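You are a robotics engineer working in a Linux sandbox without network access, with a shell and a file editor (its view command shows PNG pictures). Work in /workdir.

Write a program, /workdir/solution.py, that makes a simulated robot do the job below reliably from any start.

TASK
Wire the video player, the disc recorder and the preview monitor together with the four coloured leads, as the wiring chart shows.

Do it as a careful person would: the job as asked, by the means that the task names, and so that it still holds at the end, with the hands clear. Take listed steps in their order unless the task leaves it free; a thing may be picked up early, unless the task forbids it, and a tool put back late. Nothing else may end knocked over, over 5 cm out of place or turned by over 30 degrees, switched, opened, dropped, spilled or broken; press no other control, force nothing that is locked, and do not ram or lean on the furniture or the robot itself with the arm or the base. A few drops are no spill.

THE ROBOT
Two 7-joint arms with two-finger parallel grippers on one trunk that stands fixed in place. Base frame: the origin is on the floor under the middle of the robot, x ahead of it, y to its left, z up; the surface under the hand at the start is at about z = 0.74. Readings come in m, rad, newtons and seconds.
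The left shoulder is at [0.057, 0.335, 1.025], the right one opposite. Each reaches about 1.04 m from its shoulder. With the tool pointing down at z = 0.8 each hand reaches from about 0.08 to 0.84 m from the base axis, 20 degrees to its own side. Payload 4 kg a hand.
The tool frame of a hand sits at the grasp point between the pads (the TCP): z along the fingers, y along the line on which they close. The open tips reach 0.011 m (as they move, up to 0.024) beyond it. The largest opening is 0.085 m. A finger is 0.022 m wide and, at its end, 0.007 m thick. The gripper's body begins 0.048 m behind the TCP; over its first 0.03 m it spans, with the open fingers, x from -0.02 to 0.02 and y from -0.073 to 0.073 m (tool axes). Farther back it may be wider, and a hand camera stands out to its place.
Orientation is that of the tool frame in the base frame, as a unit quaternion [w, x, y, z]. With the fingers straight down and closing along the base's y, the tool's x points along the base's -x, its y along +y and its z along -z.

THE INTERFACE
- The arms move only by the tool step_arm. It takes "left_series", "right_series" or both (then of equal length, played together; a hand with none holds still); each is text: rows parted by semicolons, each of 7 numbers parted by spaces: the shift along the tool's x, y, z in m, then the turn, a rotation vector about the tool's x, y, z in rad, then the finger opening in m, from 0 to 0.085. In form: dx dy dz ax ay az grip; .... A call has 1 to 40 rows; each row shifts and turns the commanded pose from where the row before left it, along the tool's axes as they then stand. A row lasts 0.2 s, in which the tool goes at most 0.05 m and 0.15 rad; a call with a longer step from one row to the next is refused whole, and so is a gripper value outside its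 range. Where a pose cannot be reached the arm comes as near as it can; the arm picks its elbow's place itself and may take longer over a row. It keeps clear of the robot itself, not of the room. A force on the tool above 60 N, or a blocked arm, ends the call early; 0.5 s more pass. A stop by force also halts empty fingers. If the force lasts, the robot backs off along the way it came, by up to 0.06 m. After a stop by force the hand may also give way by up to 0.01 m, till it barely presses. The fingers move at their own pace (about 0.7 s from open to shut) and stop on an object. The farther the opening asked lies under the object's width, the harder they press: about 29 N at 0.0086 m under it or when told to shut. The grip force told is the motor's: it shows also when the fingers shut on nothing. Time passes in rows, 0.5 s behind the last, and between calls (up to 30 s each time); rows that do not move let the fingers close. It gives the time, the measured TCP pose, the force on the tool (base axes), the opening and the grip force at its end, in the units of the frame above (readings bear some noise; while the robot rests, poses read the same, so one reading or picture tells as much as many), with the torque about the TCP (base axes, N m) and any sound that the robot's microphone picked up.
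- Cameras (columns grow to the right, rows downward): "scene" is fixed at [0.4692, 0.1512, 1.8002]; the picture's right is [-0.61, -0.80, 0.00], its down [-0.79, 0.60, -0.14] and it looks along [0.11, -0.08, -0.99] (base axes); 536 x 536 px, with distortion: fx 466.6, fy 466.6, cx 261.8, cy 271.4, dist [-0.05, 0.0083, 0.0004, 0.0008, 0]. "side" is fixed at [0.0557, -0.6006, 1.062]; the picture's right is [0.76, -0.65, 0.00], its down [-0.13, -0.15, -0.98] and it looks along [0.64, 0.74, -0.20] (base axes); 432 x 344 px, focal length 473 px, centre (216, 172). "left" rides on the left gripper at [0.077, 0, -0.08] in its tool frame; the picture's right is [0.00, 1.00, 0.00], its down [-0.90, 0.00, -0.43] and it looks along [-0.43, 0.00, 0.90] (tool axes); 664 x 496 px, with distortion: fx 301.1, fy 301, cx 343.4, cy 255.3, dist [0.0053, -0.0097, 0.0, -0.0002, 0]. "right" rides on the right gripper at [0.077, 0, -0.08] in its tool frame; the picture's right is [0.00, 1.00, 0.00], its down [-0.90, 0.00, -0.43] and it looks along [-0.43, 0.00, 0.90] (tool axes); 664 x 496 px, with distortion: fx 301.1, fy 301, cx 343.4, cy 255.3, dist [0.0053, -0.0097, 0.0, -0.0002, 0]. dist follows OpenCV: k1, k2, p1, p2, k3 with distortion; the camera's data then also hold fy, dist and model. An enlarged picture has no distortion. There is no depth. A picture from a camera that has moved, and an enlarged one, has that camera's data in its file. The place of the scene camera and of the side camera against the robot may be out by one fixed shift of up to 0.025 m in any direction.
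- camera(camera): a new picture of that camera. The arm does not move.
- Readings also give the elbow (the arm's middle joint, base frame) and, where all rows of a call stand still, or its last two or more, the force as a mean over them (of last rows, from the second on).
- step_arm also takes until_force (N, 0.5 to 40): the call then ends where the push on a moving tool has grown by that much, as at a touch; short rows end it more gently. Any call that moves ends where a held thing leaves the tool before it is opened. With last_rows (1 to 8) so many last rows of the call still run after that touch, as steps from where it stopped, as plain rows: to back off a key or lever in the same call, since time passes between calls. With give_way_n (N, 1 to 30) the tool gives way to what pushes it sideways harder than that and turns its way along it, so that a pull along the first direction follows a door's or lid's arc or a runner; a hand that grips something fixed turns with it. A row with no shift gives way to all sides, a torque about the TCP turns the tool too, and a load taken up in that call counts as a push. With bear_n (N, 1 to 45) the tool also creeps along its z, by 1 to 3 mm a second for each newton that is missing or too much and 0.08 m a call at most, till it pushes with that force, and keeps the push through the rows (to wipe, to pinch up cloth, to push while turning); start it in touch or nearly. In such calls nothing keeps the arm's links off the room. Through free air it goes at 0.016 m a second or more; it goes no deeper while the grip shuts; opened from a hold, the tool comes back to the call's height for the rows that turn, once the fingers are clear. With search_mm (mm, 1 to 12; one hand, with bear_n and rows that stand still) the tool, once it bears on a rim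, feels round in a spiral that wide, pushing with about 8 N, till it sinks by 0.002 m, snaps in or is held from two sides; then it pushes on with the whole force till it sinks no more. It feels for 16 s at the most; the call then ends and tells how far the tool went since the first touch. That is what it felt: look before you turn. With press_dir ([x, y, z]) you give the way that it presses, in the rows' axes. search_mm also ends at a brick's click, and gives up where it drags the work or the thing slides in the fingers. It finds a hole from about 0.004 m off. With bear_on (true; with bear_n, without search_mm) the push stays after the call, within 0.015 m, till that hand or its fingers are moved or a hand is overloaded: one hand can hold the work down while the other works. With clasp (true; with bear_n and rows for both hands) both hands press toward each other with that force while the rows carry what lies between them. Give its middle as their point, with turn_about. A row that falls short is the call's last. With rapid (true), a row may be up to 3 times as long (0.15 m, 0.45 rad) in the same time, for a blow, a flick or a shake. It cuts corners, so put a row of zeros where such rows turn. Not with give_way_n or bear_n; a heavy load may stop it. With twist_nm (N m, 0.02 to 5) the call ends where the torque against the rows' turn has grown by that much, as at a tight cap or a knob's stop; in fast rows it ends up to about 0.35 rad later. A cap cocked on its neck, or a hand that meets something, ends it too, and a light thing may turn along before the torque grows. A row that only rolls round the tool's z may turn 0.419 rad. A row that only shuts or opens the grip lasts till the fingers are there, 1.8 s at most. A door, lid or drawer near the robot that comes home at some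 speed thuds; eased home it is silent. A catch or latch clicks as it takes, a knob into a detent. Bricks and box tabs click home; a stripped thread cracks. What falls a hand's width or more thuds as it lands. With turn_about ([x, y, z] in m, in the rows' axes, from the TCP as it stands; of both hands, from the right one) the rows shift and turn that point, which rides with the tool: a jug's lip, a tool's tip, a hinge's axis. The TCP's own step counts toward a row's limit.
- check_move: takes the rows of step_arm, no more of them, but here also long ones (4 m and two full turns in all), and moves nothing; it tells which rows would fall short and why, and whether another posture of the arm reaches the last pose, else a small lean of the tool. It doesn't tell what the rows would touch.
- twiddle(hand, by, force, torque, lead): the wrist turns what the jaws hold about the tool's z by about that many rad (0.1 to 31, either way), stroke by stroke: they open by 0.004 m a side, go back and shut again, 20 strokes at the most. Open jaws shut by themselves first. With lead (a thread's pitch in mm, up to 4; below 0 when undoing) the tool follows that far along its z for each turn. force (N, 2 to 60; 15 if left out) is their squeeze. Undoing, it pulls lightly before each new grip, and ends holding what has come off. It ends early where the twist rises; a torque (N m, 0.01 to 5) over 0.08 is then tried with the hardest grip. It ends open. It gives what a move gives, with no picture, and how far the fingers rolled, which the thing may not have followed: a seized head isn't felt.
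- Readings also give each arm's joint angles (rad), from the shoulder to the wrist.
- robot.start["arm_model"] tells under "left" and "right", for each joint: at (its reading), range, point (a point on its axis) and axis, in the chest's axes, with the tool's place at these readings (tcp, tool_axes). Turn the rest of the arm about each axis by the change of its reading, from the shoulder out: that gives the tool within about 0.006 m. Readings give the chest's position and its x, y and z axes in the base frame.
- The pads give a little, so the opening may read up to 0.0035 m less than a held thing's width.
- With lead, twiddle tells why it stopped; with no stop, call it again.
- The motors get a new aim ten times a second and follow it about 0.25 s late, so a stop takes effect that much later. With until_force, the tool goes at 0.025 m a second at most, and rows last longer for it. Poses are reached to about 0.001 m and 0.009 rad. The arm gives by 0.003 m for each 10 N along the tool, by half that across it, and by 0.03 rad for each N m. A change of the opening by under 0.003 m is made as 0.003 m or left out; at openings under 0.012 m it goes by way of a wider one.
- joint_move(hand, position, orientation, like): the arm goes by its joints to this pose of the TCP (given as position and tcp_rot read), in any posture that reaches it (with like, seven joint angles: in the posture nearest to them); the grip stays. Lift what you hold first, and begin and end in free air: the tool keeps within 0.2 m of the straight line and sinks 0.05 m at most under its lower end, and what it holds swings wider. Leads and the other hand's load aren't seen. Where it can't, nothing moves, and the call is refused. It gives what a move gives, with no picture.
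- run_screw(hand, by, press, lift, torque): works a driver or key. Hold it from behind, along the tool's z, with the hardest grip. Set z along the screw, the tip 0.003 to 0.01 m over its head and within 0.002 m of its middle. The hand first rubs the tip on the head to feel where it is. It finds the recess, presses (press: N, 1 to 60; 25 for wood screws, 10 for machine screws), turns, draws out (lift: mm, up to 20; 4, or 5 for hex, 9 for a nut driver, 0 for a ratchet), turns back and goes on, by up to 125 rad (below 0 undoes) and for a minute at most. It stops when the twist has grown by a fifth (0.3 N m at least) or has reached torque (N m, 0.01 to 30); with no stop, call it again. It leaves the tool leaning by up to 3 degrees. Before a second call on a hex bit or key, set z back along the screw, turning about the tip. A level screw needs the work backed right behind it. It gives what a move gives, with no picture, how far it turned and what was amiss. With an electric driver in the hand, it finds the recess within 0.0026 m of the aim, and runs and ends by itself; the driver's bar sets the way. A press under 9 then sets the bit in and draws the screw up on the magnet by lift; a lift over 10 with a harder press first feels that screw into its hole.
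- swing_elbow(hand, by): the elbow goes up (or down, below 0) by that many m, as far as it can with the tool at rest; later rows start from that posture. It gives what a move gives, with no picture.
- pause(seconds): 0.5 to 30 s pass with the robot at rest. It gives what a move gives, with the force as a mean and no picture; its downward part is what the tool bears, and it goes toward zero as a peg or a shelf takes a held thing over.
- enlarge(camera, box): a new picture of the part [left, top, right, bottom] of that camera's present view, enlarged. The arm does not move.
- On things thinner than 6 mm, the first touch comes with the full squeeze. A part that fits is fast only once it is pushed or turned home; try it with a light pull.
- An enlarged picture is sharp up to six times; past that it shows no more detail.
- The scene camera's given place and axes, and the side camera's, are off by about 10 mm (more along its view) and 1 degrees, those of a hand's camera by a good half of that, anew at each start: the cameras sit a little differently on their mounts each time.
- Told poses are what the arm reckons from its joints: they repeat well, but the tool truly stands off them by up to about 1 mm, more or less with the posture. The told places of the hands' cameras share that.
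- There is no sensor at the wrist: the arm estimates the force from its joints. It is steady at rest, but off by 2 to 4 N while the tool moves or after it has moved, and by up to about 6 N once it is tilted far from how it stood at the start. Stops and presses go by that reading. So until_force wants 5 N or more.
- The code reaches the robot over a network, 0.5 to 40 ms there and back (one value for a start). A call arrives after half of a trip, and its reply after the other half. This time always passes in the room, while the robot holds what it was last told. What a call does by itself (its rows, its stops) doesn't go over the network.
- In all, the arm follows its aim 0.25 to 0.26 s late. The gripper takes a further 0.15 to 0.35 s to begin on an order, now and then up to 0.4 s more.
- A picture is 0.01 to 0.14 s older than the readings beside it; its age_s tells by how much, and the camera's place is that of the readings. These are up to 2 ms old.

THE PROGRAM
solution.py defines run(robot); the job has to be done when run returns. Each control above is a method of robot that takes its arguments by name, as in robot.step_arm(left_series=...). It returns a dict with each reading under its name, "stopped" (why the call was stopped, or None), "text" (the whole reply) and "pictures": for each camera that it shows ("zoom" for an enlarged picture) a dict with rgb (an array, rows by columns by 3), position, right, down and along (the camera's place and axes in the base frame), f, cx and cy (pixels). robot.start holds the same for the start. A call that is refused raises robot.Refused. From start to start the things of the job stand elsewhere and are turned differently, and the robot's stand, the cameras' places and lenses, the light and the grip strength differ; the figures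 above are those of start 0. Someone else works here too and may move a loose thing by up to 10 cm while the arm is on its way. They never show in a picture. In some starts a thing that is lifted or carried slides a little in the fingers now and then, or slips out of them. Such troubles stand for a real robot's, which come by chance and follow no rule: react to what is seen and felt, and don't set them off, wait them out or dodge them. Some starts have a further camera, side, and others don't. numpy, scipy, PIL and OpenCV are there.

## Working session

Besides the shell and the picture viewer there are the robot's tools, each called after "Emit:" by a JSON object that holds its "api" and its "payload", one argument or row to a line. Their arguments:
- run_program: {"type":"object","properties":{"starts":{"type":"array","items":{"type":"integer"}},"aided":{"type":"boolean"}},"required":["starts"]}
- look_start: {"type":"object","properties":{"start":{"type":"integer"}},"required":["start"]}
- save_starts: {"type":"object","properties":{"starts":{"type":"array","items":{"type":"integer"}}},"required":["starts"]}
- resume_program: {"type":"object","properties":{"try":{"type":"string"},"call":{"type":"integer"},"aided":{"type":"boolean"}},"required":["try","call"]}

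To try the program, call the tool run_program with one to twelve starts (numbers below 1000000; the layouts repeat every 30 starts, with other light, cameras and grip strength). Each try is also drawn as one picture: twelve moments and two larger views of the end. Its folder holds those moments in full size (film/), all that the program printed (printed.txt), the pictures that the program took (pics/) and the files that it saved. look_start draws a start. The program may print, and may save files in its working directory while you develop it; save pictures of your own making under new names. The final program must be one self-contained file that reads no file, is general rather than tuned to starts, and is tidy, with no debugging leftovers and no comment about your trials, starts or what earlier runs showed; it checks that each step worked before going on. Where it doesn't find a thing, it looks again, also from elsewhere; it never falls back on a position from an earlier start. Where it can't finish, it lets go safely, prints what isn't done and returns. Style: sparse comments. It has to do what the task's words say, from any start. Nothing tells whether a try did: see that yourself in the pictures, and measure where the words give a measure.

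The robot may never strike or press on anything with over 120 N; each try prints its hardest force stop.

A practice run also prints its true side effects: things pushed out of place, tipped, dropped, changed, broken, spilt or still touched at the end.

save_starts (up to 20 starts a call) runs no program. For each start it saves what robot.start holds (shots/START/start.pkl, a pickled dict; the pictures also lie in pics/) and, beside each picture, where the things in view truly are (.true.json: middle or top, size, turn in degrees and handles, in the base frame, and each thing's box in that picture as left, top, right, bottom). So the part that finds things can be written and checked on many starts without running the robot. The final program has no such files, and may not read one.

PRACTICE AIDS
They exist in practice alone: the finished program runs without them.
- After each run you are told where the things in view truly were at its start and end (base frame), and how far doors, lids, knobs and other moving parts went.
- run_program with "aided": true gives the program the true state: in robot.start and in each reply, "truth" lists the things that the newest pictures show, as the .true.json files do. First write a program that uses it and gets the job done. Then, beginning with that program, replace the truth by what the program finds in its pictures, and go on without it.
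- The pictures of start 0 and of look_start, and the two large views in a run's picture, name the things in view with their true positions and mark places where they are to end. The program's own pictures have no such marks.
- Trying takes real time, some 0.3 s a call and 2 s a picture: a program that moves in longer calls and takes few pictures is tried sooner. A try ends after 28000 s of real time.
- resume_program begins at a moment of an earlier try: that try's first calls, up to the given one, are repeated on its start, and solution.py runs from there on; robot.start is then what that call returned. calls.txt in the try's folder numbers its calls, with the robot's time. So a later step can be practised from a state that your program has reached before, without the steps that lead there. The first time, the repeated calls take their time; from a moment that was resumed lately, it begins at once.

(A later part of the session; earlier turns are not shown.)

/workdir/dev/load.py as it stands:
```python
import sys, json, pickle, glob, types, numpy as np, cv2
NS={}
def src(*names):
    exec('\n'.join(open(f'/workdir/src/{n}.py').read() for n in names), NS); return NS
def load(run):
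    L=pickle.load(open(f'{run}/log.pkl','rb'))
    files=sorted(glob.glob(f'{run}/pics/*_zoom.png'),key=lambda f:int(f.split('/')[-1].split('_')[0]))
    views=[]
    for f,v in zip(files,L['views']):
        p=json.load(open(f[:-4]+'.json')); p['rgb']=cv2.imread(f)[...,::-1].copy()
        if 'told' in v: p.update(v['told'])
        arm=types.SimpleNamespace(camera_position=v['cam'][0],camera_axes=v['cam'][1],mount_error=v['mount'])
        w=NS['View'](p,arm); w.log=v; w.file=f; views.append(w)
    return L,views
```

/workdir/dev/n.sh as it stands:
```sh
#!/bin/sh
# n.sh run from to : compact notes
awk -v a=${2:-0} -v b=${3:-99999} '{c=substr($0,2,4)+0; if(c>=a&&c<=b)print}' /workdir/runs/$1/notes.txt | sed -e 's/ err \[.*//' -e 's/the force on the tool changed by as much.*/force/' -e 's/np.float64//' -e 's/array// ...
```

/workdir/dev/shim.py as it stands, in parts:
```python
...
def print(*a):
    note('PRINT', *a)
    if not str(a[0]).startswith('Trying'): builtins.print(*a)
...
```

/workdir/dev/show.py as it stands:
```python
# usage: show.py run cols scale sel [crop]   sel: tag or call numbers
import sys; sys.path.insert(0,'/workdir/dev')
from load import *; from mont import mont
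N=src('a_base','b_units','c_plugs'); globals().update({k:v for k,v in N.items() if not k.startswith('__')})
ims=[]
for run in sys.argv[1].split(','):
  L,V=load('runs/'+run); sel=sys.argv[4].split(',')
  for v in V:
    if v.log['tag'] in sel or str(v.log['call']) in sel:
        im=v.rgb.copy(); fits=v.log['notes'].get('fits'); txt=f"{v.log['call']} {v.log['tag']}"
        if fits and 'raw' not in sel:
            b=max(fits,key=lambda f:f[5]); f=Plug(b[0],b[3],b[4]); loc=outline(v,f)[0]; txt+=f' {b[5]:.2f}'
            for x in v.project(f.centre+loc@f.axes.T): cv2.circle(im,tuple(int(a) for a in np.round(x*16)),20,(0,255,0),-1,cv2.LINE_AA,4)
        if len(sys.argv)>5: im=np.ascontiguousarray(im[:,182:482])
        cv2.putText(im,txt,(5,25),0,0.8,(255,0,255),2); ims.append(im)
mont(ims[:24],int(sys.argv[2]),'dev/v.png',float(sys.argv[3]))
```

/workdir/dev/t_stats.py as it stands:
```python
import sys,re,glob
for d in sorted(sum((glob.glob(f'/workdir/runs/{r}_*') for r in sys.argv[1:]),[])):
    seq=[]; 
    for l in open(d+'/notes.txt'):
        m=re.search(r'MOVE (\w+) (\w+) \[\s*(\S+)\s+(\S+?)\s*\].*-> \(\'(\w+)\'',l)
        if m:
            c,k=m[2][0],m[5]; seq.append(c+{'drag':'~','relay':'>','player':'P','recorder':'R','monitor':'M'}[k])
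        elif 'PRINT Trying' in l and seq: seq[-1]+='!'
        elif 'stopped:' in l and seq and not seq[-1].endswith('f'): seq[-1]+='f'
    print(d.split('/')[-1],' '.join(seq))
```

Emit:
{"api": "run_program", "payload": {
  "starts": [67,68,66,82,79,86,83,75,89,70,78,61],
  "aided": true
}}

```text
start 67: the program ran to its end; ended at 559 s after 448 calls; force stops 0; side effects: none; picture: runs/031_start67/film.png
truly, at the start (base frame, m): white phono lead middle [0.416, 0.205, 0.743]; white phono plug middle [0.5, 0.304, 0.746], turned -60.0 degrees; white phono plug middle [0.542, 0.225, 0.746], turned -62.0 degrees; yellow phono lead middle [0.417, 0.129, 0.744]; yellow phono plug middle [0.546, 0.143, 0.746], turned -101.0 degrees; yellow phono plug middle [0.525, 0.069, 0.746], turned -99.0 degrees; red phono lead middle [0.413, -0.021, 0.743]; red phono plug middle [0.534, 0.023, 0.746], turned -90.0 degrees; red phono plug middle [0.533, -0.067, 0.746], turned -90.0 degrees; blue phono lead middle [0.434, -0.326, 0.743]; blue phono plug middle [0.517, -0.228, 0.746], turned -61.0 degrees; blue phono plug middle [0.561, -0.307, 0.746], turned -61.0 degrees; video player middle [0.732, 0.288, 0.786], turned -87.0 degrees
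truly, at the end (base frame, m): white phono lead middle [0.51, 0.116, 0.762]; white phono plug middle [0.609, 0.205, 0.78], turned -87.0 degrees; white phono plug middle [0.631, 0.017, 0.78], turned -91.0 degrees; yellow phono lead middle [0.508, 0.135, 0.758]; yellow phono plug middle [0.607, 0.241, 0.78], turned -87.0 degrees; yellow phono plug middle [0.632, 0.053, 0.78], turned -91.0 degrees; red phono lead middle [0.509, 0.069, 0.759]; red phono plug middle [0.611, 0.169, 0.78], turned -87.0 degrees; red phono plug middle [0.63, -0.019, 0.78], turned -91.0 degrees; blue phono lead middle [0.512, -0.185, 0.759]; blue phono plug middle [0.629, -0.092, 0.78], turned -91.0 degrees; blue phono plug middle [0.614, -0.295, 0.78], turned -95.0 degrees; preview monitor middle [0.742, -0.356, 0.83], turned -95.0 degrees; video player middle [0.732, 0.288, 0.786], turned -87.0 degrees
All four leads are plugged in.

start 68: the program ran to its end; ended at 776 s after 555 calls; force stops 0; side effects: none; picture: runs/031_start68/film.png
truly, at the start (base frame, m): white phono lead middle [0.526, 0.373, 0.743]; white phono plug middle [0.647, 0.416, 0.746], turned -91.0 degrees; white phono plug middle [0.646, 0.326, 0.746], turned -91.0 degrees; yellow phono lead middle [0.438, 0.047, 0.744]; yellow phono plug middle [0.563, 0.079, 0.746], turned -96.0 degrees; yellow phono plug middle [0.552, -0.01, 0.746], turned -96.0 degrees; red phono lead middle [0.508, -0.007, 0.743]; red phono plug middle [0.636, -0.014, 0.746], turned -114.0 degrees; red phono plug middle [0.6, -0.097, 0.746], turned -114.0 degrees; blue phono lead middle [0.471, -0.234, 0.743]; blue phono plug middle [0.58, -0.166, 0.746], turned -79.0 degrees; blue phono plug middle [0.598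, -0.254, 0.746], turned -79.0 degrees
truly, at the end (base frame, m): white phono lead middle [0.584, 0.177, 0.77]; white phono plug middle [0.701, 0.269, 0.78], turned -93.0 degrees; white phono plug middle [0.675, 0.068, 0.78], turned -90.0 degrees; yellow phono lead middle [0.58, 0.201, 0.773]; yellow phono plug middle [0.676, 0.104, 0.78], turned -89.0 degrees; yellow phono plug middle [0.701, 0.305, 0.78], turned 90.0 degrees; red phono lead middle [0.58, 0.145, 0.757]; red phono plug middle [0.7, 0.233, 0.78], turned -90.0 degrees; red phono plug middle [0.676, 0.032, 0.78], turned -90.0 degrees; blue phono lead middle [0.559, -0.139, 0.759]; blue phono plug middle [0.676, -0.041, 0.78], turned -90.0 degrees; blue phono plug middle [0.661, -0.248, 0.78], turned -98.0 degrees; preview monitor middle [0.786, -0.316, 0.83], turned -98.0 degrees
All four leads are plugged in.

start 66: the program ran to its end; ended at 586 s after 452 calls; force stops 0; side effects: none; picture: runs/031_start66/film.png
truly, at the start (base frame, m): white phono lead middle [0.421, 0.26, 0.743]; white phono plug middle [0.544, 0.224, 0.746], turned -127.0 degrees; white phono plug middle [0.49, 0.152, 0.746], turned -127.0 degrees; yellow phono lead middle [0.385, 0.036, 0.744]; yellow phono plug middle [0.512, 0.057, 0.746], turned -101.0 degrees; yellow phono plug middle [0.495, -0.032, 0.746], turned -101.0 degrees; red phono lead middle [0.482, -0.035, 0.743]; red phono plug middle [0.608, -0.014, 0.746], turned -101.0 degrees; red phono plug middle [0.591, -0.102, 0.746], turned -101.0 degrees; blue phono lead middle [0.411, -0.348, 0.743]; blue phono plug middle [0.498, -0.255, 0.746], turned -64.0 degrees; blue phono plug middle [0.538, -0.335, 0.746], turned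 -64.0 degrees; video player middle [0.743, 0.233, 0.786], turned -92.0 degrees; preview monitor middle [0.777, -0.436, 0.83], turned -118.0 degrees; disc recorder middle [0.77, -0.125, 0.779], turned -90.0 degrees
truly, at the end (base frame, m): white phono lead middle [0.521, 0.053, 0.76]; white phono plug middle [0.613, 0.161, 0.78], turned -92.0 degrees; white phono plug middle [0.647, -0.036, 0.78], turned -90.0 degrees; yellow phono lead middle [0.52, 0.094, 0.762]; yellow phono plug middle [0.614, 0.197, 0.78], turned -92.0 degrees; yellow phono plug middle [0.647, 0.0, 0.78], turned -90.0 degrees; red phono lead middle [0.521, 0.022, 0.757]; red phono plug middle [0.612, 0.125, 0.78], turned -92.0 degrees; red phono plug middle [0.647, -0.072, 0.78], turned -90.0 degrees; blue phono lead middle [0.554, -0.237, 0.759]; blue phono plug middle [0.647, -0.145, 0.78], turned -90.0 degrees; blue phono plug middle [0.682, -0.33, 0.78], turned -117.0 degrees; preview monitor middle [0.777, -0.436, 0.83], turned -118.0 degrees
All four leads are plugged in.

start 82: the program ran to its end; ended at 552 s after 427 calls; force stops 0; side effects: none; picture: runs/031_start82/film.png
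truly, at the start (base frame, m): white phono lead middle [0.418, 0.133, 0.743]; white phono plug middle [0.528, 0.198, 0.746], turned -80.0 degrees; white phono plug middle [0.544, 0.11, 0.746], turned -80.0 degrees; yellow phono lead middle [0.476, -0.084, 0.745]; yellow phono plug middle [0.569, -0.001, 0.746], turned -68.0 degrees; yellow phono plug middle [0.605, -0.077, 0.746], turned -68.0 degrees; red phono lead middle [0.533, -0.065, 0.743]; red phono plug middle [0.659, -0.039, 0.746], turned -98.0 degrees; red phono plug middle [0.646, -0.128, 0.746], turned -98.0 degrees; blue phono lead middle [0.524, -0.238, 0.743]; blue phono plug middle [0.648, -0.206, 0.746], turned -96.0 degrees; blue phono plug middle [0.638, -0.296, 0.746], turned -96.0 degrees
truly, at the end (base frame, m): white phono lead middle [0.588, 0.018, 0.759]; white phono plug middle [0.697, 0.121, 0.78], turned -92.0 degrees; white phono plug middle [0.697, -0.086, 0.78], turned -90.0 degrees; yellow phono lead middle [0.589, 0.058, 0.759]; yellow phono plug middle [0.699, 0.158, 0.78], turned -92.0 degrees; yellow phono plug middle [0.697, -0.05, 0.78], turned -90.0 degrees; red phono lead middle [0.589, -0.014, 0.756]; red phono plug middle [0.696, 0.086, 0.78], turned -92.0 degrees; red phono plug middle [0.697, -0.122, 0.78], turned -90.0 degrees; blue phono lead middle [0.572, -0.289, 0.758]; blue phono plug middle [0.697, -0.195, 0.78], turned -90.0 degrees; blue phono plug middle [0.662, -0.406, 0.78], turned -89.0 degrees; preview monitor middle [0.796, -0.454, 0.83], turned -89.0 degrees
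All four leads are plugged in.

start 79: the program ran to its end; ended at 431 s after 360 calls; force stops 0; side effects: none; picture: runs/031_start79/film.png
truly, at the start (base frame, m): white phono lead middle [0.44, 0.166, 0.743]; white phono plug middle [0.53, 0.238, 0.746], turned -81.0 degrees; white phono plug middle [0.581, 0.152, 0.746], turned -79.0 degrees; yellow phono lead middle [0.436, 0.152, 0.744]; yellow phono plug middle [0.557, 0.199, 0.746], turned -88.0 degrees; yellow phono plug middle [0.556, 0.108, 0.746], turned -89.0 degrees; red phono lead middle [0.423, -0.019, 0.743]; red phono plug middle [0.55, 0.002, 0.746], turned -101.0 degrees; red phono plug middle [0.532, -0.086, 0.746], turned -101.0 degrees; blue phono lead middle [0.519, -0.259, 0.743]; blue phono plug middle [0.634, -0.204, 0.746], turned -85.0 degrees; blue phono plug middle [0.642, -0.294, 0.746], turned -85.0 degrees; disc recorder middle [0.785, -0.017, 0.779], turned -90.0 degrees; preview monitor middle [0.852, -0.295, 0.83], turned -91.0 degrees
truly, at the end (base frame, m): white phono lead middle [0.542, 0.167, 0.759]; white phono plug middle [0.643, 0.271, 0.78], turned -83.0 degrees; white phono plug middle [0.662, 0.072, 0.78], turned -90.0 degrees; yellow phono lead middle [0.541, 0.194, 0.758]; yellow phono plug middle [0.639, 0.307, 0.78], turned -83.0 degrees; yellow phono plug middle [0.662, 0.108, 0.78], turned -90.0 degrees; red phono lead middle [0.543, 0.131, 0.76]; red phono plug middle [0.647, 0.235, 0.78], turned -83.0 degrees; red phono plug middle [0.662, 0.036, 0.78], turned -90.0 degrees; blue phono lead middle [0.584, -0.151, 0.758]; blue phono plug middle [0.662, -0.037, 0.78], turned -90.0 degrees; blue phono plug middle [0.72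, -0.243, 0.78], turned -91.0 degrees; video player middle [0.761, 0.361, 0.786], turned -83.0 degrees
All four leads are plugged in.

start 86: the program ran to its end; ended at 479 s after 397 calls; force stops 0; side effects: none; picture: runs/031_start86/film.png
truly, at the start (base frame, m): white phono lead middle [0.446, 0.418, 0.743]; white phono plug middle [0.574, 0.401, 0.746], turned -118.0 degrees; white phono plug middle [0.531, 0.322, 0.746], turned -118.0 degrees; yellow phono lead middle [0.395, 0.156, 0.743]; yellow phono plug middle [0.51, 0.212, 0.746], turned -85.0 degrees; yellow phono plug middle [0.519, 0.122, 0.746], turned -85.0 degrees; red phono lead middle [0.414, 0.036, 0.743]; red phono plug middle [0.54, 0.063, 0.746], turned -98.0 degrees; red phono plug middle [0.527, -0.026, 0.746], turned -98.0 degrees; blue phono lead middle [0.414, -0.175, 0.743]; blue phono plug middle [0.532, -0.125, 0.746], turned -87.0 degrees; blue phono plug middle [0.536, -0.214, 0.746], turned -87.0 degrees; video player middle [0.763, 0.385, 0.786], turned -92.0 degrees
truly, at the end (base frame, m): white phono lead middle [0.511, 0.221, 0.76]; white phono plug middle [0.632, 0.314, 0.779], turned -93.0 degrees; white phono plug middle [0.61, 0.118, 0.78], turned -91.0 degrees; yellow phono lead middle [0.512, 0.26, 0.758]; yellow phono plug middle [0.634, 0.35, 0.78], turned -92.0 degrees; yellow phono plug middle [0.611, 0.154, 0.78], turned -91.0 degrees; red phono lead middle [0.51, 0.189, 0.759]; red phono plug middle [0.631, 0.278, 0.78], turned -92.0 degrees; red phono plug middle [0.61, 0.082, 0.78], turned -91.0 degrees; blue phono lead middle [0.537, -0.096, 0.76]; blue phono plug middle [0.609, 0.009, 0.78], turned -90.0 degrees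; blue phono plug middle [0.679, -0.189, 0.78], turned -107.0 degrees; video player middle [0.763, 0.385, 0.786], turned -92.0 degrees; preview monitor middle [0.792, -0.276, 0.83], turned -107.0 degrees
All four leads are plugged in.

start 83: the program ran to its end; ended at 494 s after 398 calls; force stops 0; side effects: none; picture: runs/031_start83/film.png
truly, at the start (base frame, m): white phono lead middle [0.475, 0.256, 0.743]; white phono plug middle [0.594, 0.303, 0.746], turned -89.0 degrees; white phono plug middle [0.595, 0.213, 0.746], turned -89.0 degrees; yellow phono lead middle [0.472, 0.085, 0.743]; yellow phono plug middle [0.593, 0.139, 0.746], turned -86.0 degrees; yellow phono plug middle [0.591, 0.05, 0.746], turned -85.0 degrees; red phono lead middle [0.486, 0.003, 0.745]; red phono plug middle [0.603, -0.046, 0.746], turned -130.0 degrees; red phono plug middle [0.547, -0.11, 0.746], turned -135.0 degrees; blue phono lead middle [0.511, -0.209, 0.743]; blue phono plug middle [0.626, -0.151, 0.746], turned -84.0 degrees; blue phono plug middle [0.636, -0.24, 0.746], turned -83.0 degrees
truly, at the end (base frame, m): white phono lead middle [0.57, 0.108, 0.76]; white phono plug middle [0.682, 0.217, 0.78], turned -85.0 degrees; white phono plug middle [0.678, 0.011, 0.78], turned -85.0 degrees; yellow phono lead middle [0.567, 0.144, 0.758]; yellow phono plug middle [0.679, 0.253, 0.78], turned -85.0 degrees; yellow phono plug middle [0.674, 0.047, 0.78], turned -85.0 degrees; red phono lead middle [0.573, 0.077, 0.76]; red phono plug middle [0.685, 0.181, 0.78], turned -85.0 degrees; red phono plug middle [0.681, -0.025, 0.78], turned -85.0 degrees; blue phono lead middle [0.616, -0.196, 0.759]; blue phono plug middle [0.688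, -0.097, 0.78], turned -84.0 degrees; blue phono plug middle [0.76, -0.282, 0.78], turned -114.0 degrees
All four leads are plugged in.

start 75: the program ran to its end; ended at 506 s after 401 calls; force stops 0; side effects: none; picture: runs/031_start75/film.png
truly, at the start (base frame, m): white phono lead middle [0.426, 0.426, 0.743]; white phono plug middle [0.554, 0.417, 0.746], turned -115.0 degrees; white phono plug middle [0.516, 0.335, 0.746], turned -115.0 degrees; yellow phono lead middle [0.346, 0.107, 0.742]; yellow phono plug middle [0.473, 0.127, 0.746], turned -101.0 degrees; yellow phono plug middle [0.455, 0.04, 0.746], turned -101.0 degrees; red phono lead middle [0.438, -0.054, 0.743]; red phono plug middle [0.53, 0.036, 0.746], turned -66.0 degrees; red phono plug middle [0.567, -0.047, 0.746], turned -66.0 degrees; blue phono lead middle [0.45, -0.198, 0.743]; blue phono plug middle [0.547, -0.114, 0.746], turned -70.0 degrees; blue phono plug middle [0.578, -0.198, 0.746], turned -70.0 degrees; video player middle [0.763, 0.389, 0.786], turned -83.0 degrees
truly, at the end (base frame, m): white phono lead middle [0.517, 0.204, 0.76]; white phono plug middle [0.646, 0.298, 0.78], turned -83.0 degrees; white phono plug middle [0.613, 0.11, 0.78], turned -93.0 degrees; yellow phono lead middle [0.517, 0.248, 0.759]; yellow phono plug middle [0.641, 0.333, 0.78], turned -83.0 degrees; yellow phono plug middle [0.615, 0.145, 0.78], turned -93.0 degrees; red phono lead middle [0.52, 0.18, 0.759]; red phono plug middle [0.65, 0.262, 0.78], turned -83.0 degrees; red phono plug middle [0.612, 0.074, 0.78], turned -93.0 degrees; blue phono lead middle [0.535, -0.116, 0.759]; blue phono plug middle [0.608, 0.001, 0.78], turned -93.0 degrees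; blue phono plug middle [0.673, -0.208, 0.78], turned -98.0 degrees; video player middle [0.763, 0.389, 0.786], turned -83.0 degrees
All four leads are plugged in.

start 89: the program ran to its end; ended at 504 s after 389 calls; force stops 0; side effects: none; picture: runs/031_start89/film.png
truly, at the start (base frame, m): white phono lead middle [0.271, 0.414, 0.741]; white phono plug middle [0.363, 0.503, 0.746], turned -65.0 degrees; white phono plug middle [0.396, 0.426, 0.747], turned -66.0 degrees; yellow phono lead middle [0.373, 0.429, 0.743]; yellow phono plug middle [0.476, 0.505, 0.746], turned -74.0 degrees; yellow phono plug middle [0.5, 0.418, 0.746], turned -74.0 degrees; red phono lead middle [0.533, 0.301, 0.743]; red phono plug middle [0.585, 0.419, 0.746], turned -44.0 degrees; red phono plug middle [0.65, 0.356, 0.746], turned -44.0 degrees; blue phono lead middle [0.694, 0.105, 0.743]; blue phono plug middle [0.68, 0.232, 0.746], turned -15.0 degrees; blue phono plug middle [0.768, 0.21, 0.746], turned -15.0 degrees; video player middle [0.487, 0.778, 0.786], turned -39.0 degrees; disc recorder middle [0.759, 0.512, 0.779], turned -45.0 degrees
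truly, at the end (base frame, m): white phono lead middle [0.463, 0.477, 0.76]; white phono plug middle [0.467, 0.63, 0.779], turned -39.0 degrees; white phono plug middle [0.609, 0.488, 0.78], turned -45.0 degrees; yellow phono lead middle [0.439, 0.5, 0.757]; yellow phono plug middle [0.439, 0.653, 0.78], turned -38.0 degrees; yellow phono plug middle [0.584, 0.514, 0.78], turned -45.0 degrees; red phono lead middle [0.487, 0.457, 0.76]; red phono plug middle [0.495, 0.608, 0.78], turned -38.0 degrees; red phono plug middle [0.635, 0.463, 0.78], turned -45.0 degrees; blue phono lead middle [0.717, 0.283, 0.759]; blue phono plug middle [0.686, 0.411, 0.78], turned -45.0 degrees; blue phono plug middle [0.877, 0.326, 0.78], turned -59.0 degrees; disc recorder middle [0.759, 0.512, 0.779], turned -45.0 degrees; video player middle [0.487, 0.778, 0.786], turned -39.0 degrees
All four leads are plugged in.

start 70: the program ran to its end; ended at 455 s after 359 calls; force stops 0; side effects: none; picture: runs/031_start70/film.png
truly, at the start (base frame, m): white phono lead middle [0.451, 0.307, 0.743]; white phono plug middle [0.578, 0.289, 0.746], turned -119.0 degrees; white phono plug middle [0.535, 0.21, 0.746], turned -119.0 degrees; yellow phono lead middle [0.439, -0.029, 0.743]; yellow phono plug middle [0.564, -0.033, 0.746], turned -111.0 degrees; yellow phono plug middle [0.535, -0.119, 0.746], turned -114.0 degrees; red phono lead middle [0.431, -0.13, 0.744]; red phono plug middle [0.535, -0.063, 0.746], turned -79.0 degrees; red phono plug middle [0.564, -0.162, 0.746], turned -88.0 degrees; blue phono lead middle [0.403, -0.282, 0.743]; blue phono plug middle [0.526, -0.246, 0.746], turned -94.0 degrees; blue phono plug middle [0.52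, -0.336, 0.746], turned -94.0 degrees; video player middle [0.748, 0.255, 0.786], turned -86.0 degrees
truly, at the end (base frame, m): white phono lead middle [0.506, 0.061, 0.758]; white phono plug middle [0.626, 0.169, 0.78], turned -86.0 degrees; white phono plug middle [0.603, -0.037, 0.78], turned -88.0 degrees; yellow phono lead middle [0.504, 0.105, 0.758]; yellow phono plug middle [0.623, 0.205, 0.78], turned -86.0 degrees; yellow phono plug middle [0.602, -0.001, 0.78], turned -88.0 degrees; red phono lead middle [0.508, 0.04, 0.759]; red phono plug middle [0.629, 0.133, 0.78], turned -86.0 degrees; red phono plug middle [0.604, -0.073, 0.78], turned -88.0 degrees; blue phono lead middle [0.527, -0.249, 0.76]; blue phono plug middle [0.606, -0.146, 0.78], turned -88.0 degrees; blue phono plug middle [0.666, -0.339, 0.78], turned -105.0 degrees; preview monitor middle [0.782, -0.422, 0.83], turned -105.0 degrees; video player middle [0.748, 0.254, 0.786], turned -86.0 degrees
All four leads are plugged in.

start 78: the program ran to its end; ended at 565 s after 430 calls; force stops 0; side effects: none; picture: runs/031_start78/film.png
truly, at the start (base frame, m): white phono lead middle [0.302, 0.425, 0.743]; white phono plug middle [0.34, 0.547, 0.746], turned -38.0 degrees; white phono plug middle [0.411, 0.492, 0.746], turned -38.0 degrees; yellow phono lead middle [0.345, 0.506, 0.744]; yellow phono plug middle [0.407, 0.618, 0.746], turned -50.0 degrees; yellow phono plug middle [0.465, 0.55, 0.746], turned -50.0 degrees; red phono lead middle [0.571, 0.285, 0.743]; red phono plug middle [0.56, 0.413, 0.746], turned -16.0 degrees; red phono plug middle [0.646, 0.389, 0.746], turned -16.0 degrees; blue phono lead middle [0.67, 0.163, 0.743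]; blue phono plug middle [0.719, 0.282, 0.746], turned -43.0 degrees; blue phono plug middle [0.785, 0.221, 0.746], turned -43.0 degrees; video player middle [0.469, 0.796, 0.786], turned -48.0 degrees; disc recorder middle [0.739, 0.562, 0.779], turned -45.0 degrees
truly, at the end (base frame, m): white phono lead middle [0.453, 0.513, 0.76]; white phono plug middle [0.424, 0.654, 0.78], turned -47.0 degrees; white phono plug middle [0.589, 0.539, 0.78], turned -45.0 degrees; yellow phono lead middle [0.414, 0.554, 0.771]; yellow phono plug middle [0.4, 0.681, 0.78], turned -48.0 degrees; yellow phono plug middle [0.564, 0.565, 0.78], turned -45.0 degrees; red phono lead middle [0.47, 0.484, 0.757]; red phono plug middle [0.448, 0.627, 0.78], turned -48.0 degrees; red phono plug middle [0.615, 0.514, 0.78], turned -45.0 degrees; blue phono lead middle [0.686, 0.323, 0.759]; blue phono plug middle [0.666, 0.462, 0.78], turned -45.0 degrees; blue phono plug middle [0.841, 0.355, 0.78], turned -50.0 degrees; disc recorder middle [0.739, 0.563, 0.779], turned -45.0 degrees
All four leads are plugged in.

start 61: the program ran to its end; ended at 533 s after 426 calls; force stops 0; side effects: none; picture: runs/031_start61/film.png
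truly, at the start (base frame, m): white phono lead middle [0.511, 0.288, 0.743]; white phono plug middle [0.634, 0.251, 0.746], turned -127.0 degrees; white phono plug middle [0.58, 0.18, 0.746], turned -127.0 degrees; yellow phono lead middle [0.493, -0.042, 0.743]; yellow phono plug middle [0.619, -0.029, 0.746], turned -110.0 degrees; yellow phono plug middle [0.598, -0.122, 0.746], turned -105.0 degrees; red phono lead middle [0.5, -0.154, 0.744]; red phono plug middle [0.551, -0.031, 0.746], turned -52.0 degrees; red phono plug middle [0.651, -0.163, 0.746], turned -78.0 degrees; blue phono lead middle [0.585, -0.382, 0.743]; blue phono plug middle [0.713, -0.366, 0.746], turned -104.0 degrees; blue phono plug middle [0.692, -0.454, 0.746], turned -104.0 degrees; video player middle [0.808, 0.229, 0.786], turned -91.0 degrees; disc recorder middle [0.82, -0.125, 0.779], turned -90.0 degrees
truly, at the end (base frame, m): white phono lead middle [0.577, 0.053, 0.76]; white phono plug middle [0.678, 0.156, 0.78], turned -91.0 degrees; white phono plug middle [0.697, -0.036, 0.78], turned -90.0 degrees; yellow phono lead middle [0.579, 0.093, 0.757]; yellow phono plug middle [0.679, 0.192, 0.78], turned -91.0 degrees; yellow phono plug middle [0.697, 0.0, 0.78], turned -90.0 degrees; red phono lead middle [0.576, 0.02, 0.759]; red phono plug middle [0.678, 0.12, 0.78], turned -91.0 degrees; red phono plug middle [0.697, -0.072, 0.78], turned -90.0 degrees; blue phono lead middle [0.616, -0.256, 0.759]; blue phono plug middle [0.697, -0.145, 0.78], turned -90.0 degrees; blue phono plug middle [0.75, -0.347, 0.78], turned -90.0 degrees
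All four leads are plugged in.
```

```bash
cd /workdir && python dev/t_stats.py 031
```

```text
031_start61 yP rP y~ yR rR w~ bR bM wR wP
031_start66 yP rP wR w~! w~ bM bR wP y~ rR yR
031_start67 yR yP rP rR bR bM w~ wP wR! wR
031_start68 wR yPf! wP bM rP y> rR y~ yP! y> bR yR y~! yP
031_start70 rP yP wR wP yR rR bR bM
031_start75 wR rP bM rR bR y~ yP wP yR
031_start78 yP bM w> rP bR w> wR y> rR wP yR
031_start79 wP yR wR yP rP rR bR bM
031_start82 yP rP rR y~ bR bM y~ wR yR wP
031_start83 yR yP rP rR bR bM w~ wR wP
031_start86 yP yR rP rR bR bM w~ wR wP
031_start89 yR bM yP rP rR bR w~ wR w~ wP
```

```bash
cd /workdir && for s in 66 67 68; do echo == $s; dev/n.sh 031_start$s 0 9999 210 | grep -E "MOVE|PRINT|survey|INSPECT|stopped|REFUSED"; done | cut -c1-200; python dev/t_plan.py 0.75 031_start68
```

```text
== 66
[ 66 71s] survey 2 views: y(0.50,-0.03,-10) y(0.51,0.05,-10) w(0.49,0.15,-35) w(0.54,0.22,-35) r(0.59,-0.10,-10) r(0.61,-0.02,-10) b(0.50,-0.26,25) b(0.54,-0.34,25)
[ 67 71s] MOVE left yellow [0.51 0.05] -10.0 tilt 22.0 -> ('player', 'out', 'yellow') cost 12.82
[101 118s] survey 2 views: y(0.50,-0.02,-50) w(0.49,0.15,-35,y0.8) w(0.55,0.22,-35) r(0.59,-0.10,-10) r(0.61,-0.02,-10) b(0.50,-0.26,25) b(0.54,-0.34,25)
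[102 118s] MOVE left red [ 0.61 -0.02] -10.0 tilt 22.0 -> ('player', 'out', 'red') cost 12.05
[135 164s] survey 2 views: y(0.44,0.02,-80,c2.0) w(0.54,0.22,-40) w(0.49,0.15,-35,y0.2) r(0.59,-0.09,-40) b(0.50,-0.26,25) b(0.54,-0.34,25)
[137 166s] MOVE right white [0.49 0.15] -35.0 tilt 22.0 -> ('recorder', 'in', 'white') cost 9.94
[179 228s] survey 5 views: y(0.46,-0.00,-60,c4.0,w1.0) w?(0.56,0.21,53,c2.0,y1.0) r(0.59,-0.09,-35) b(0.50,-0.26,25) b(0.54,-0.34,25)
[180 228s] MOVE left white [0.53 0.17] 53.2 tilt 2.9 -> ('drag', ([0.45, 0.14]), (30.3)) cost 12.20
[187 238s] PRINT Trying again: the fingers shut on 7.7 mm instead of the white lead
[204 260s] survey 5 views: y(0.46,-0.00,-60,c4.0,w1.0) w(0.55,0.19,50,c2.0) r(0.59,-0.10,-35) b(0.50,-0.26,25) b(0.54,-0.34,25)
[205 260s] MOVE left white [0.52 0.15] 50.0 tilt 2.9 -> ('drag', ([0.47, 0.14]), (32.5)) cost 12.23
[220 284s] survey 2 views: y(0.46,0.00,-55,c2.0,w1.0) w(0.51,0.17,50) r(0.59,-0.10,-35,w0.3) b(0.50,-0.26,25) b(0.54,-0.34,25)
[222 288s] MOVE right blue [ 0.54 -0.34] 25.0 tilt 28.0 -> ('monitor', 'in', 'yellow') cost 9.09
[261 349s] survey 3 views: y(0.46,0.00,-60,c2.0,w1.0) w(0.52,0.17,50) r(0.59,-0.10,-35,w0.3) b(0.60,-0.21,10)
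[263 351s] MOVE right blue [ 0.6 -0.21] 10.0 tilt 22.0 -> ('recorder', 'out', 'yellow') cost 8.42
[300 396s] survey 3 views: y(0.46,0.00,-60,c2.0,w1.0) w(0.52,0.17,50) r(0.59,-0.10,-35,w0.3)
[301 396s] MOVE left white [0.52 0.17] 50.0 tilt 22.0 -> ('player', 'out', 'white') cost 10.12
[332 435s] survey 2 views: y(0.46,0.00,-60,c4.0) r(0.59,-0.09,-35)
[334 439s] MOVE right yellow [0.42 0.08] -66.0 tilt 2.9 -> ('drag', ([0.36, 0.2 ]), (-65.2)) cost 3.72
[350 470s] survey 2 views: y(0.39,0.11,-85) r(0.59,-0.09,-35)
[352 474s] MOVE right red [ 0.59 -0.09] -35.0 tilt 22.0 -> ('recorder', 'in', 'red') cost 0.26
[389 517s] survey 3 views: y(0.39,0.11,-85)
[391 519s] MOVE right yellow [0.39 0.11] -85.0 tilt 22.0 -> ('recorder', 'in', 'yellow') cost 0.41
[418 561s] INSPECT 
[452 586s] PRINT All four leads are plugged in.
== 67
[ 63 68s] survey 2 views: y(0.52,0.07,-10) y(0.54,0.14,-10) w(0.50,0.31,30) w(0.54,0.23,30,y0.2) r(0.53,-0.07,0) r(0.53,0.02,0) b(0.51,-0.23,30) b(0.56,-0.31,30)
[ 65 71s] MOVE right yellow [0.52 0.07] -10.0 tilt 22.0 -> ('recorder', 'in', 'yellow') cost 5.93
[ 99 114s] survey 2 views: y(0.55,0.15,15) w(0.50,0.31,30) w(0.54,0.23,30) r(0.53,-0.07,0) r(0.53,0.02,0,c2.0,y1.0) b(0.51,-0.23,30) b(0.56,-0.31,30)
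[100 114s] MOVE left yellow [0.55 0.15] 15.0 tilt 22.0 -> ('player', 'out', 'yellow') cost 5.44
[142 166s] survey 5 views: w(0.50,0.31,30) w?(0.45,0.18,32,c2.0) r(0.53,-0.06,0) r(0.53,0.02,0) b(0.51,-0.23,30) b(0.56,-0.31,30)
[143 166s] MOVE left red [0.53 0.02] 0.0 tilt 22.0 -> ('player', 'out', 'red') cost 4.56
[184 218s] survey 5 views: w(0.50,0.31,30) w(0.54,0.23,30,c2.0) r(0.53,-0.06,-50) b(0.51,-0.23,30) b(0.56,-0.31,30)
[185 218s] MOVE right red [ 0.53 -0.06] -50.0 tilt 22.0 -> ('recorder', 'in', 'red') cost 4.05
[226 263s] survey 5 views: w(0.50,0.31,30) w(0.54,0.23,30,c2.0) b(0.51,-0.23,30) b(0.56,-0.31,30)
[228 267s] MOVE right blue [ 0.51 -0.23] 30.0 tilt 22.0 -> ('recorder', 'out', 'yellow') cost 3.95
[270 320s] survey 5 views: w(0.50,0.31,30) w?(0.46,0.18,30,c2.0) b(0.55,-0.29,-45)
[271 320s] MOVE right blue [ 0.55 -0.29] -45.0 tilt 28.0 -> ('monitor', 'in', 'yellow') cost 3.42
[317 380s] survey 5 views: w(0.50,0.31,30) w?(0.45,0.18,32,c2.0)
[318 380s] MOVE right white [0.41 0.16] 24.0 tilt 2.9 -> ('drag', ([ 0.42, -0.1 ]), (83.9)) cost 4.33
[332 412s] survey 1 views: w(0.40,0.08,75) w(0.43,0.06,90,c2.0)
[333 412s] MOVE left white [0.4 0.08] 75.0 tilt 22.0 -> ('player', 'out', 'white') cost 6.43
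[363 453s] survey 1 views: w(0.43,0.05,90,c2.0)
[364 453s] MOVE left white [0.43 0.05] 90.0 tilt 22.0 -> ('recorder', 'in', 'white') cost 7.27
[376 471s] PRINT Trying again: the white plug has slid in the fingers
[383 488s] survey 1 views: w(0.43,0.08,0)
[385 491s] MOVE right white [0.43 0.08] 0.0 tilt 22.0 -> ('recorder', 'in', 'white') cost 0.49
[412 529s] INSPECT 
[448 559s] PRINT All four leads are plugged in.
== 68
[ 69 74s] survey 3 views: y(0.55,-0.01,-5) y(0.56,0.08,-5) w(0.64,0.33,0) w(0.64,0.42,0) r(0.60,-0.10,-25) r(0.64,-0.01,-25) b(0.60,-0.25,10) b(0.58,-0.17,10)
[ 70 74s] MOVE left white [0.64 0.33] 0.0 tilt 22.0 -> ('recorder', 'in', 'white') cost 2.85
[103 124s] survey 2 views: y(0.55,-0.01,-5) y(0.56,0.08,-10,w0.5) w(0.56,0.30,60) r(0.60,-0.10,-25) r(0.64,-0.02,-25) b(0.58,-0.17,10) b(0.59,-0.25,10)
[104 124s] MOVE left yellow [0.56 0.08] -10.0 tilt 22.0 -> ('player', 'out', 'yellow') cost 3.26
[112 141s] step_arm stopped: stopped in row 6 (left hand): force
[113 144s] step_arm stopped: stopped in row 3 (left hand): force
[113 144s] PRINT Trying again: the left hand was held back: stopped in row 3 (left hand): force
[117 161s] INSPECT unsure
[136 179s] survey 2 views: y(0.55,-0.00,-35) y(0.56,0.08,-20) w(0.59,0.28,55) r(0.60,-0.10,-25) r(0.64,-0.01,-25) b(0.58,-0.17,10) b(0.60,-0.25,10)
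[137 179s] MOVE left white [0.59 0.28] 55.0 tilt 22.0 -> ('player', 'out', 'white') cost 5.71
[169 217s] survey 2 views: y(0.55,-0.00,-35,c0.3) y(0.56,0.08,-20) r(0.60,-0.10,-25) r(0.64,-0.01,-20) b(0.58,-0.17,10) b(0.59,-0.25,10)
[171 220s] MOVE right blue [ 0.59 -0.25] 10.0 tilt 28.0 -> ('monitor', 'in', 'yellow') cost 2.75
[206 278s] survey 2 views: y(0.55,-0.00,-35) y(0.56,0.08,-20) r(0.60,-0.10,-25) r(0.64,-0.02,-20) b(0.58,-0.16,5)
[208 282s] MOVE left red [ 0.64 -0.02] -20.0 tilt 22.0 -> ('player', 'out', 'red') cost 3.65
[237 328s] survey 1 views: y(0.56,0.08,-20,c0.5,r1.0) y(0.56,0.05,-5) r(0.57,-0.05,-70) b(0.58,-0.16,5)
[238 328s] MOVE left yellow [0.56 0.08] -20.0 tilt 5.0 -> ('relay', ([0.6 , 0.31]), (-0.8)) cost 5.64
[254 364s] survey 2 views: y(0.60,0.31,15,r0.3) y(0.56,0.13,-25,c2.0) r(0.56,0.08,-75,y0.8) b(0.58,-0.16,5)
[257 366s] MOVE right red [0.56 0.08] -75.0 tilt 22.0 -> ('recorder', 'in', 'red') cost 5.90
[291 410s] survey 2 views: y(0.64,0.16,40,w1.0) y(0.59,0.24,45,c3.3,r0.5) b(0.58,-0.16,5)
[293 413s] MOVE right yellow [0.47 0.12] 49.0 tilt 2.9 -> ('drag', ([ 0.44, -0.13]), (67.7)) cost 11.61
[306 442s] survey 1 views: y(0.51,0.01,60) y(0.55,0.06,70,c0.4) b(0.58,-0.16,5)
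[308 446s] MOVE left yellow [0.55 0.06] 70.0 tilt 22.0 -> ('player', 'out', 'yellow') cost 1.21
[323 478s] PRINT Trying again: the player's socket is not where it was
[327 500s] INSPECT unsure
[355 526s] survey 1 views: y(0.57,-0.02,-20) y(0.55,0.06,60) b(0.58,-0.16,5)
[357 530s] MOVE left yellow [0.55 0.06] 60.0 tilt 5.0 -> ('relay', ([0.6 , 0.34]), (45.1)) cost 3.54
[381 575s] survey 5 views: y(0.56,0.06,-60) y?(0.45,0.19,74,c0.8) b(0.58,-0.16,5)
[382 575s] MOVE right blue [ 0.58 -0.16] 5.0 tilt 22.0 -> ('recorder', 'out', 'yellow') cost 1.28
[423 626s] survey 5 views: y(0.56,0.05,-60) y?(0.45,0.19,94,c0.5)
[425 629s] MOVE left yellow [0.56 0.05] -60.0 tilt 22.0 -> ('recorder', 'in', 'yellow') cost 2.83
[465 674s] survey 5 views: y?(0.50,0.06,-80,c2.0)
[467 678s] MOVE left yellow [0.5 0.11] -92.0 tilt 2.9 -> ('drag', ([0.45, 0.12]), (127.2)) cost 3.51
[476 688s] PRINT Trying again: the fingers shut on 0.0 mm instead of the yellow lead
[492 708s] survey 5 views: y(0.55,0.26,55)
[494 711s] MOVE left yellow [0.55 0.26] 55.0 tilt 22.0 -> ('player', 'out', 'yellow') cost 0.20
[520 746s] INSPECT 
[555 776s] PRINT All four leads are plugged in.
```

View /workdir/dev/v.png

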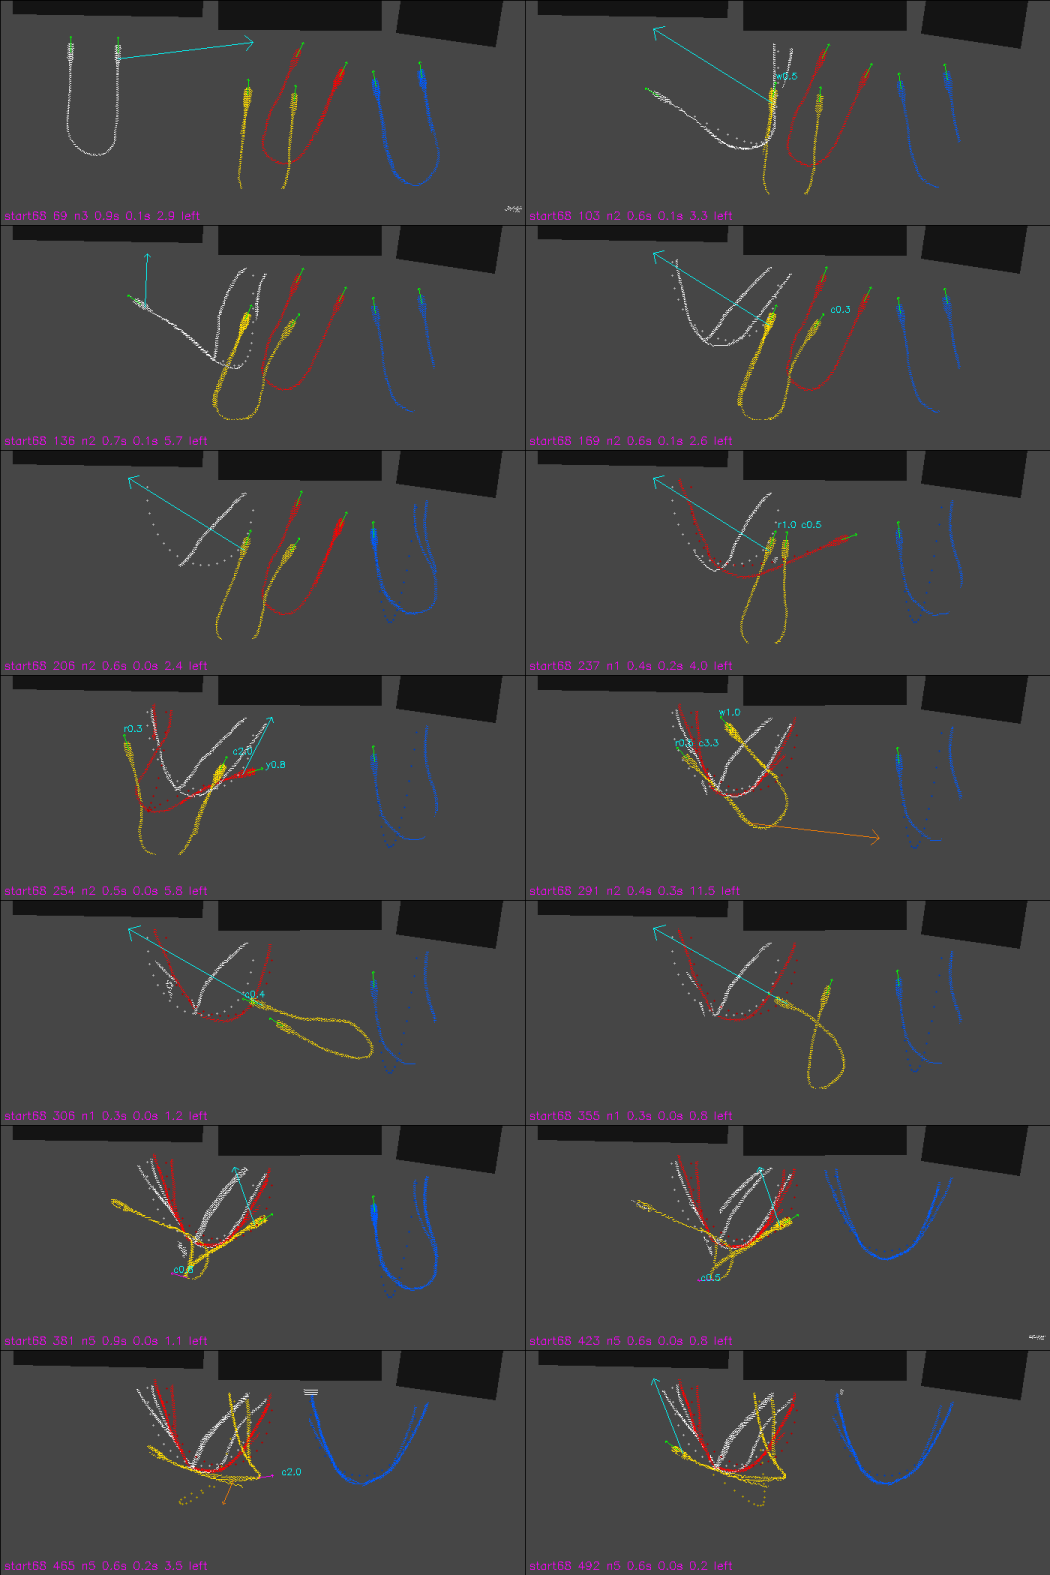

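```bash
cd /workdir && dev/n.sh 031_start68 100 113 160; dev/n.sh 031_start68 308 323 160; python - <<'EOF'
import pickle
V=pickle.load(open('/workdir/runs/031_start68/log.pkl','rb'))['views']
print([(v['call'],v['tag'][:8]) for v in V if 99<v['call']<112 or 308<v['call']<324 or 366<v['call']<382])
EOF
```

```text
[103 124s] survey 2 views: y(0.55,-0.01,-5) y(0.56,0.08,-10,w0.5) w(0.56,0.30,60) r(0.60,-0.10,-25) r(0.64,-0.02,-25) b(0.58,-0.17,10) b(0.59,-0.25,10)
[104 124s] MOVE left yellow [0.56 0.08] -10.0 tilt 22.0 -> ('player', 'out', 'yellow') cost 3.26
[110 132s] picked c [-1.8 0. 24.5] tilt 22.0 yaw 0.0 w 12.5 F 29.2 [0. 0. 2.] q 1.00/2
[112 141s] step_arm stopped: stopped in row 6 (left hand): force
[113 144s] step_arm stopped: stopped in row 3 (left hand): force
[113 144s] PRINT Trying again: the left hand was held back: stopped in row 3 (left hand): force
[308 446s] MOVE left yellow [0.55 0.06] 70.0 tilt 22.0 -> ('player', 'out', 'yellow') cost 1.21
[314 454s] picked c [-2.2 0. 23.1] tilt 21.8 yaw 0.0 w 12.5 F 28.4 [ 2. -1. 3.] q 0.67/2
[317 468s] held c [-1.4 0.9 21.4] tilt 14.9 yaw -0.1 w 12.5 q 0.88/10
[319 473s] unit player 1 rings; moved [ 0.3 0.3 -0.2] -0.1 z 779.7 miss 0.1
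[321 475s] unit player 1 rings; moved [-0. -0.2 0.1] -0.1 z 779.8 miss 0.1
[323 478s] unit player 1 rings; moved [ 0. 0.1 -0.1] -0.1 z 779.7 miss 0.1
[323 478s] PRINT Trying again: the player's socket is not where it was
[(100, 'survey'), (103, 'survey'), (106, 'sight_pl'), (310, 'sight_pl'), (317, 'recheck'), (319, 'locate'), (321, 'locate'), (323, 'locate'), (370, 'survey'), (373, 'survey'), (377, 'survey'), (380, 'survey'), (381, 'survey')]
```

```bash
cd /workdir && python dev/show.py 031_start68 3 0.7 100,103,106,317,319,321,370,373,377,raw
```

```text
(no output)
```

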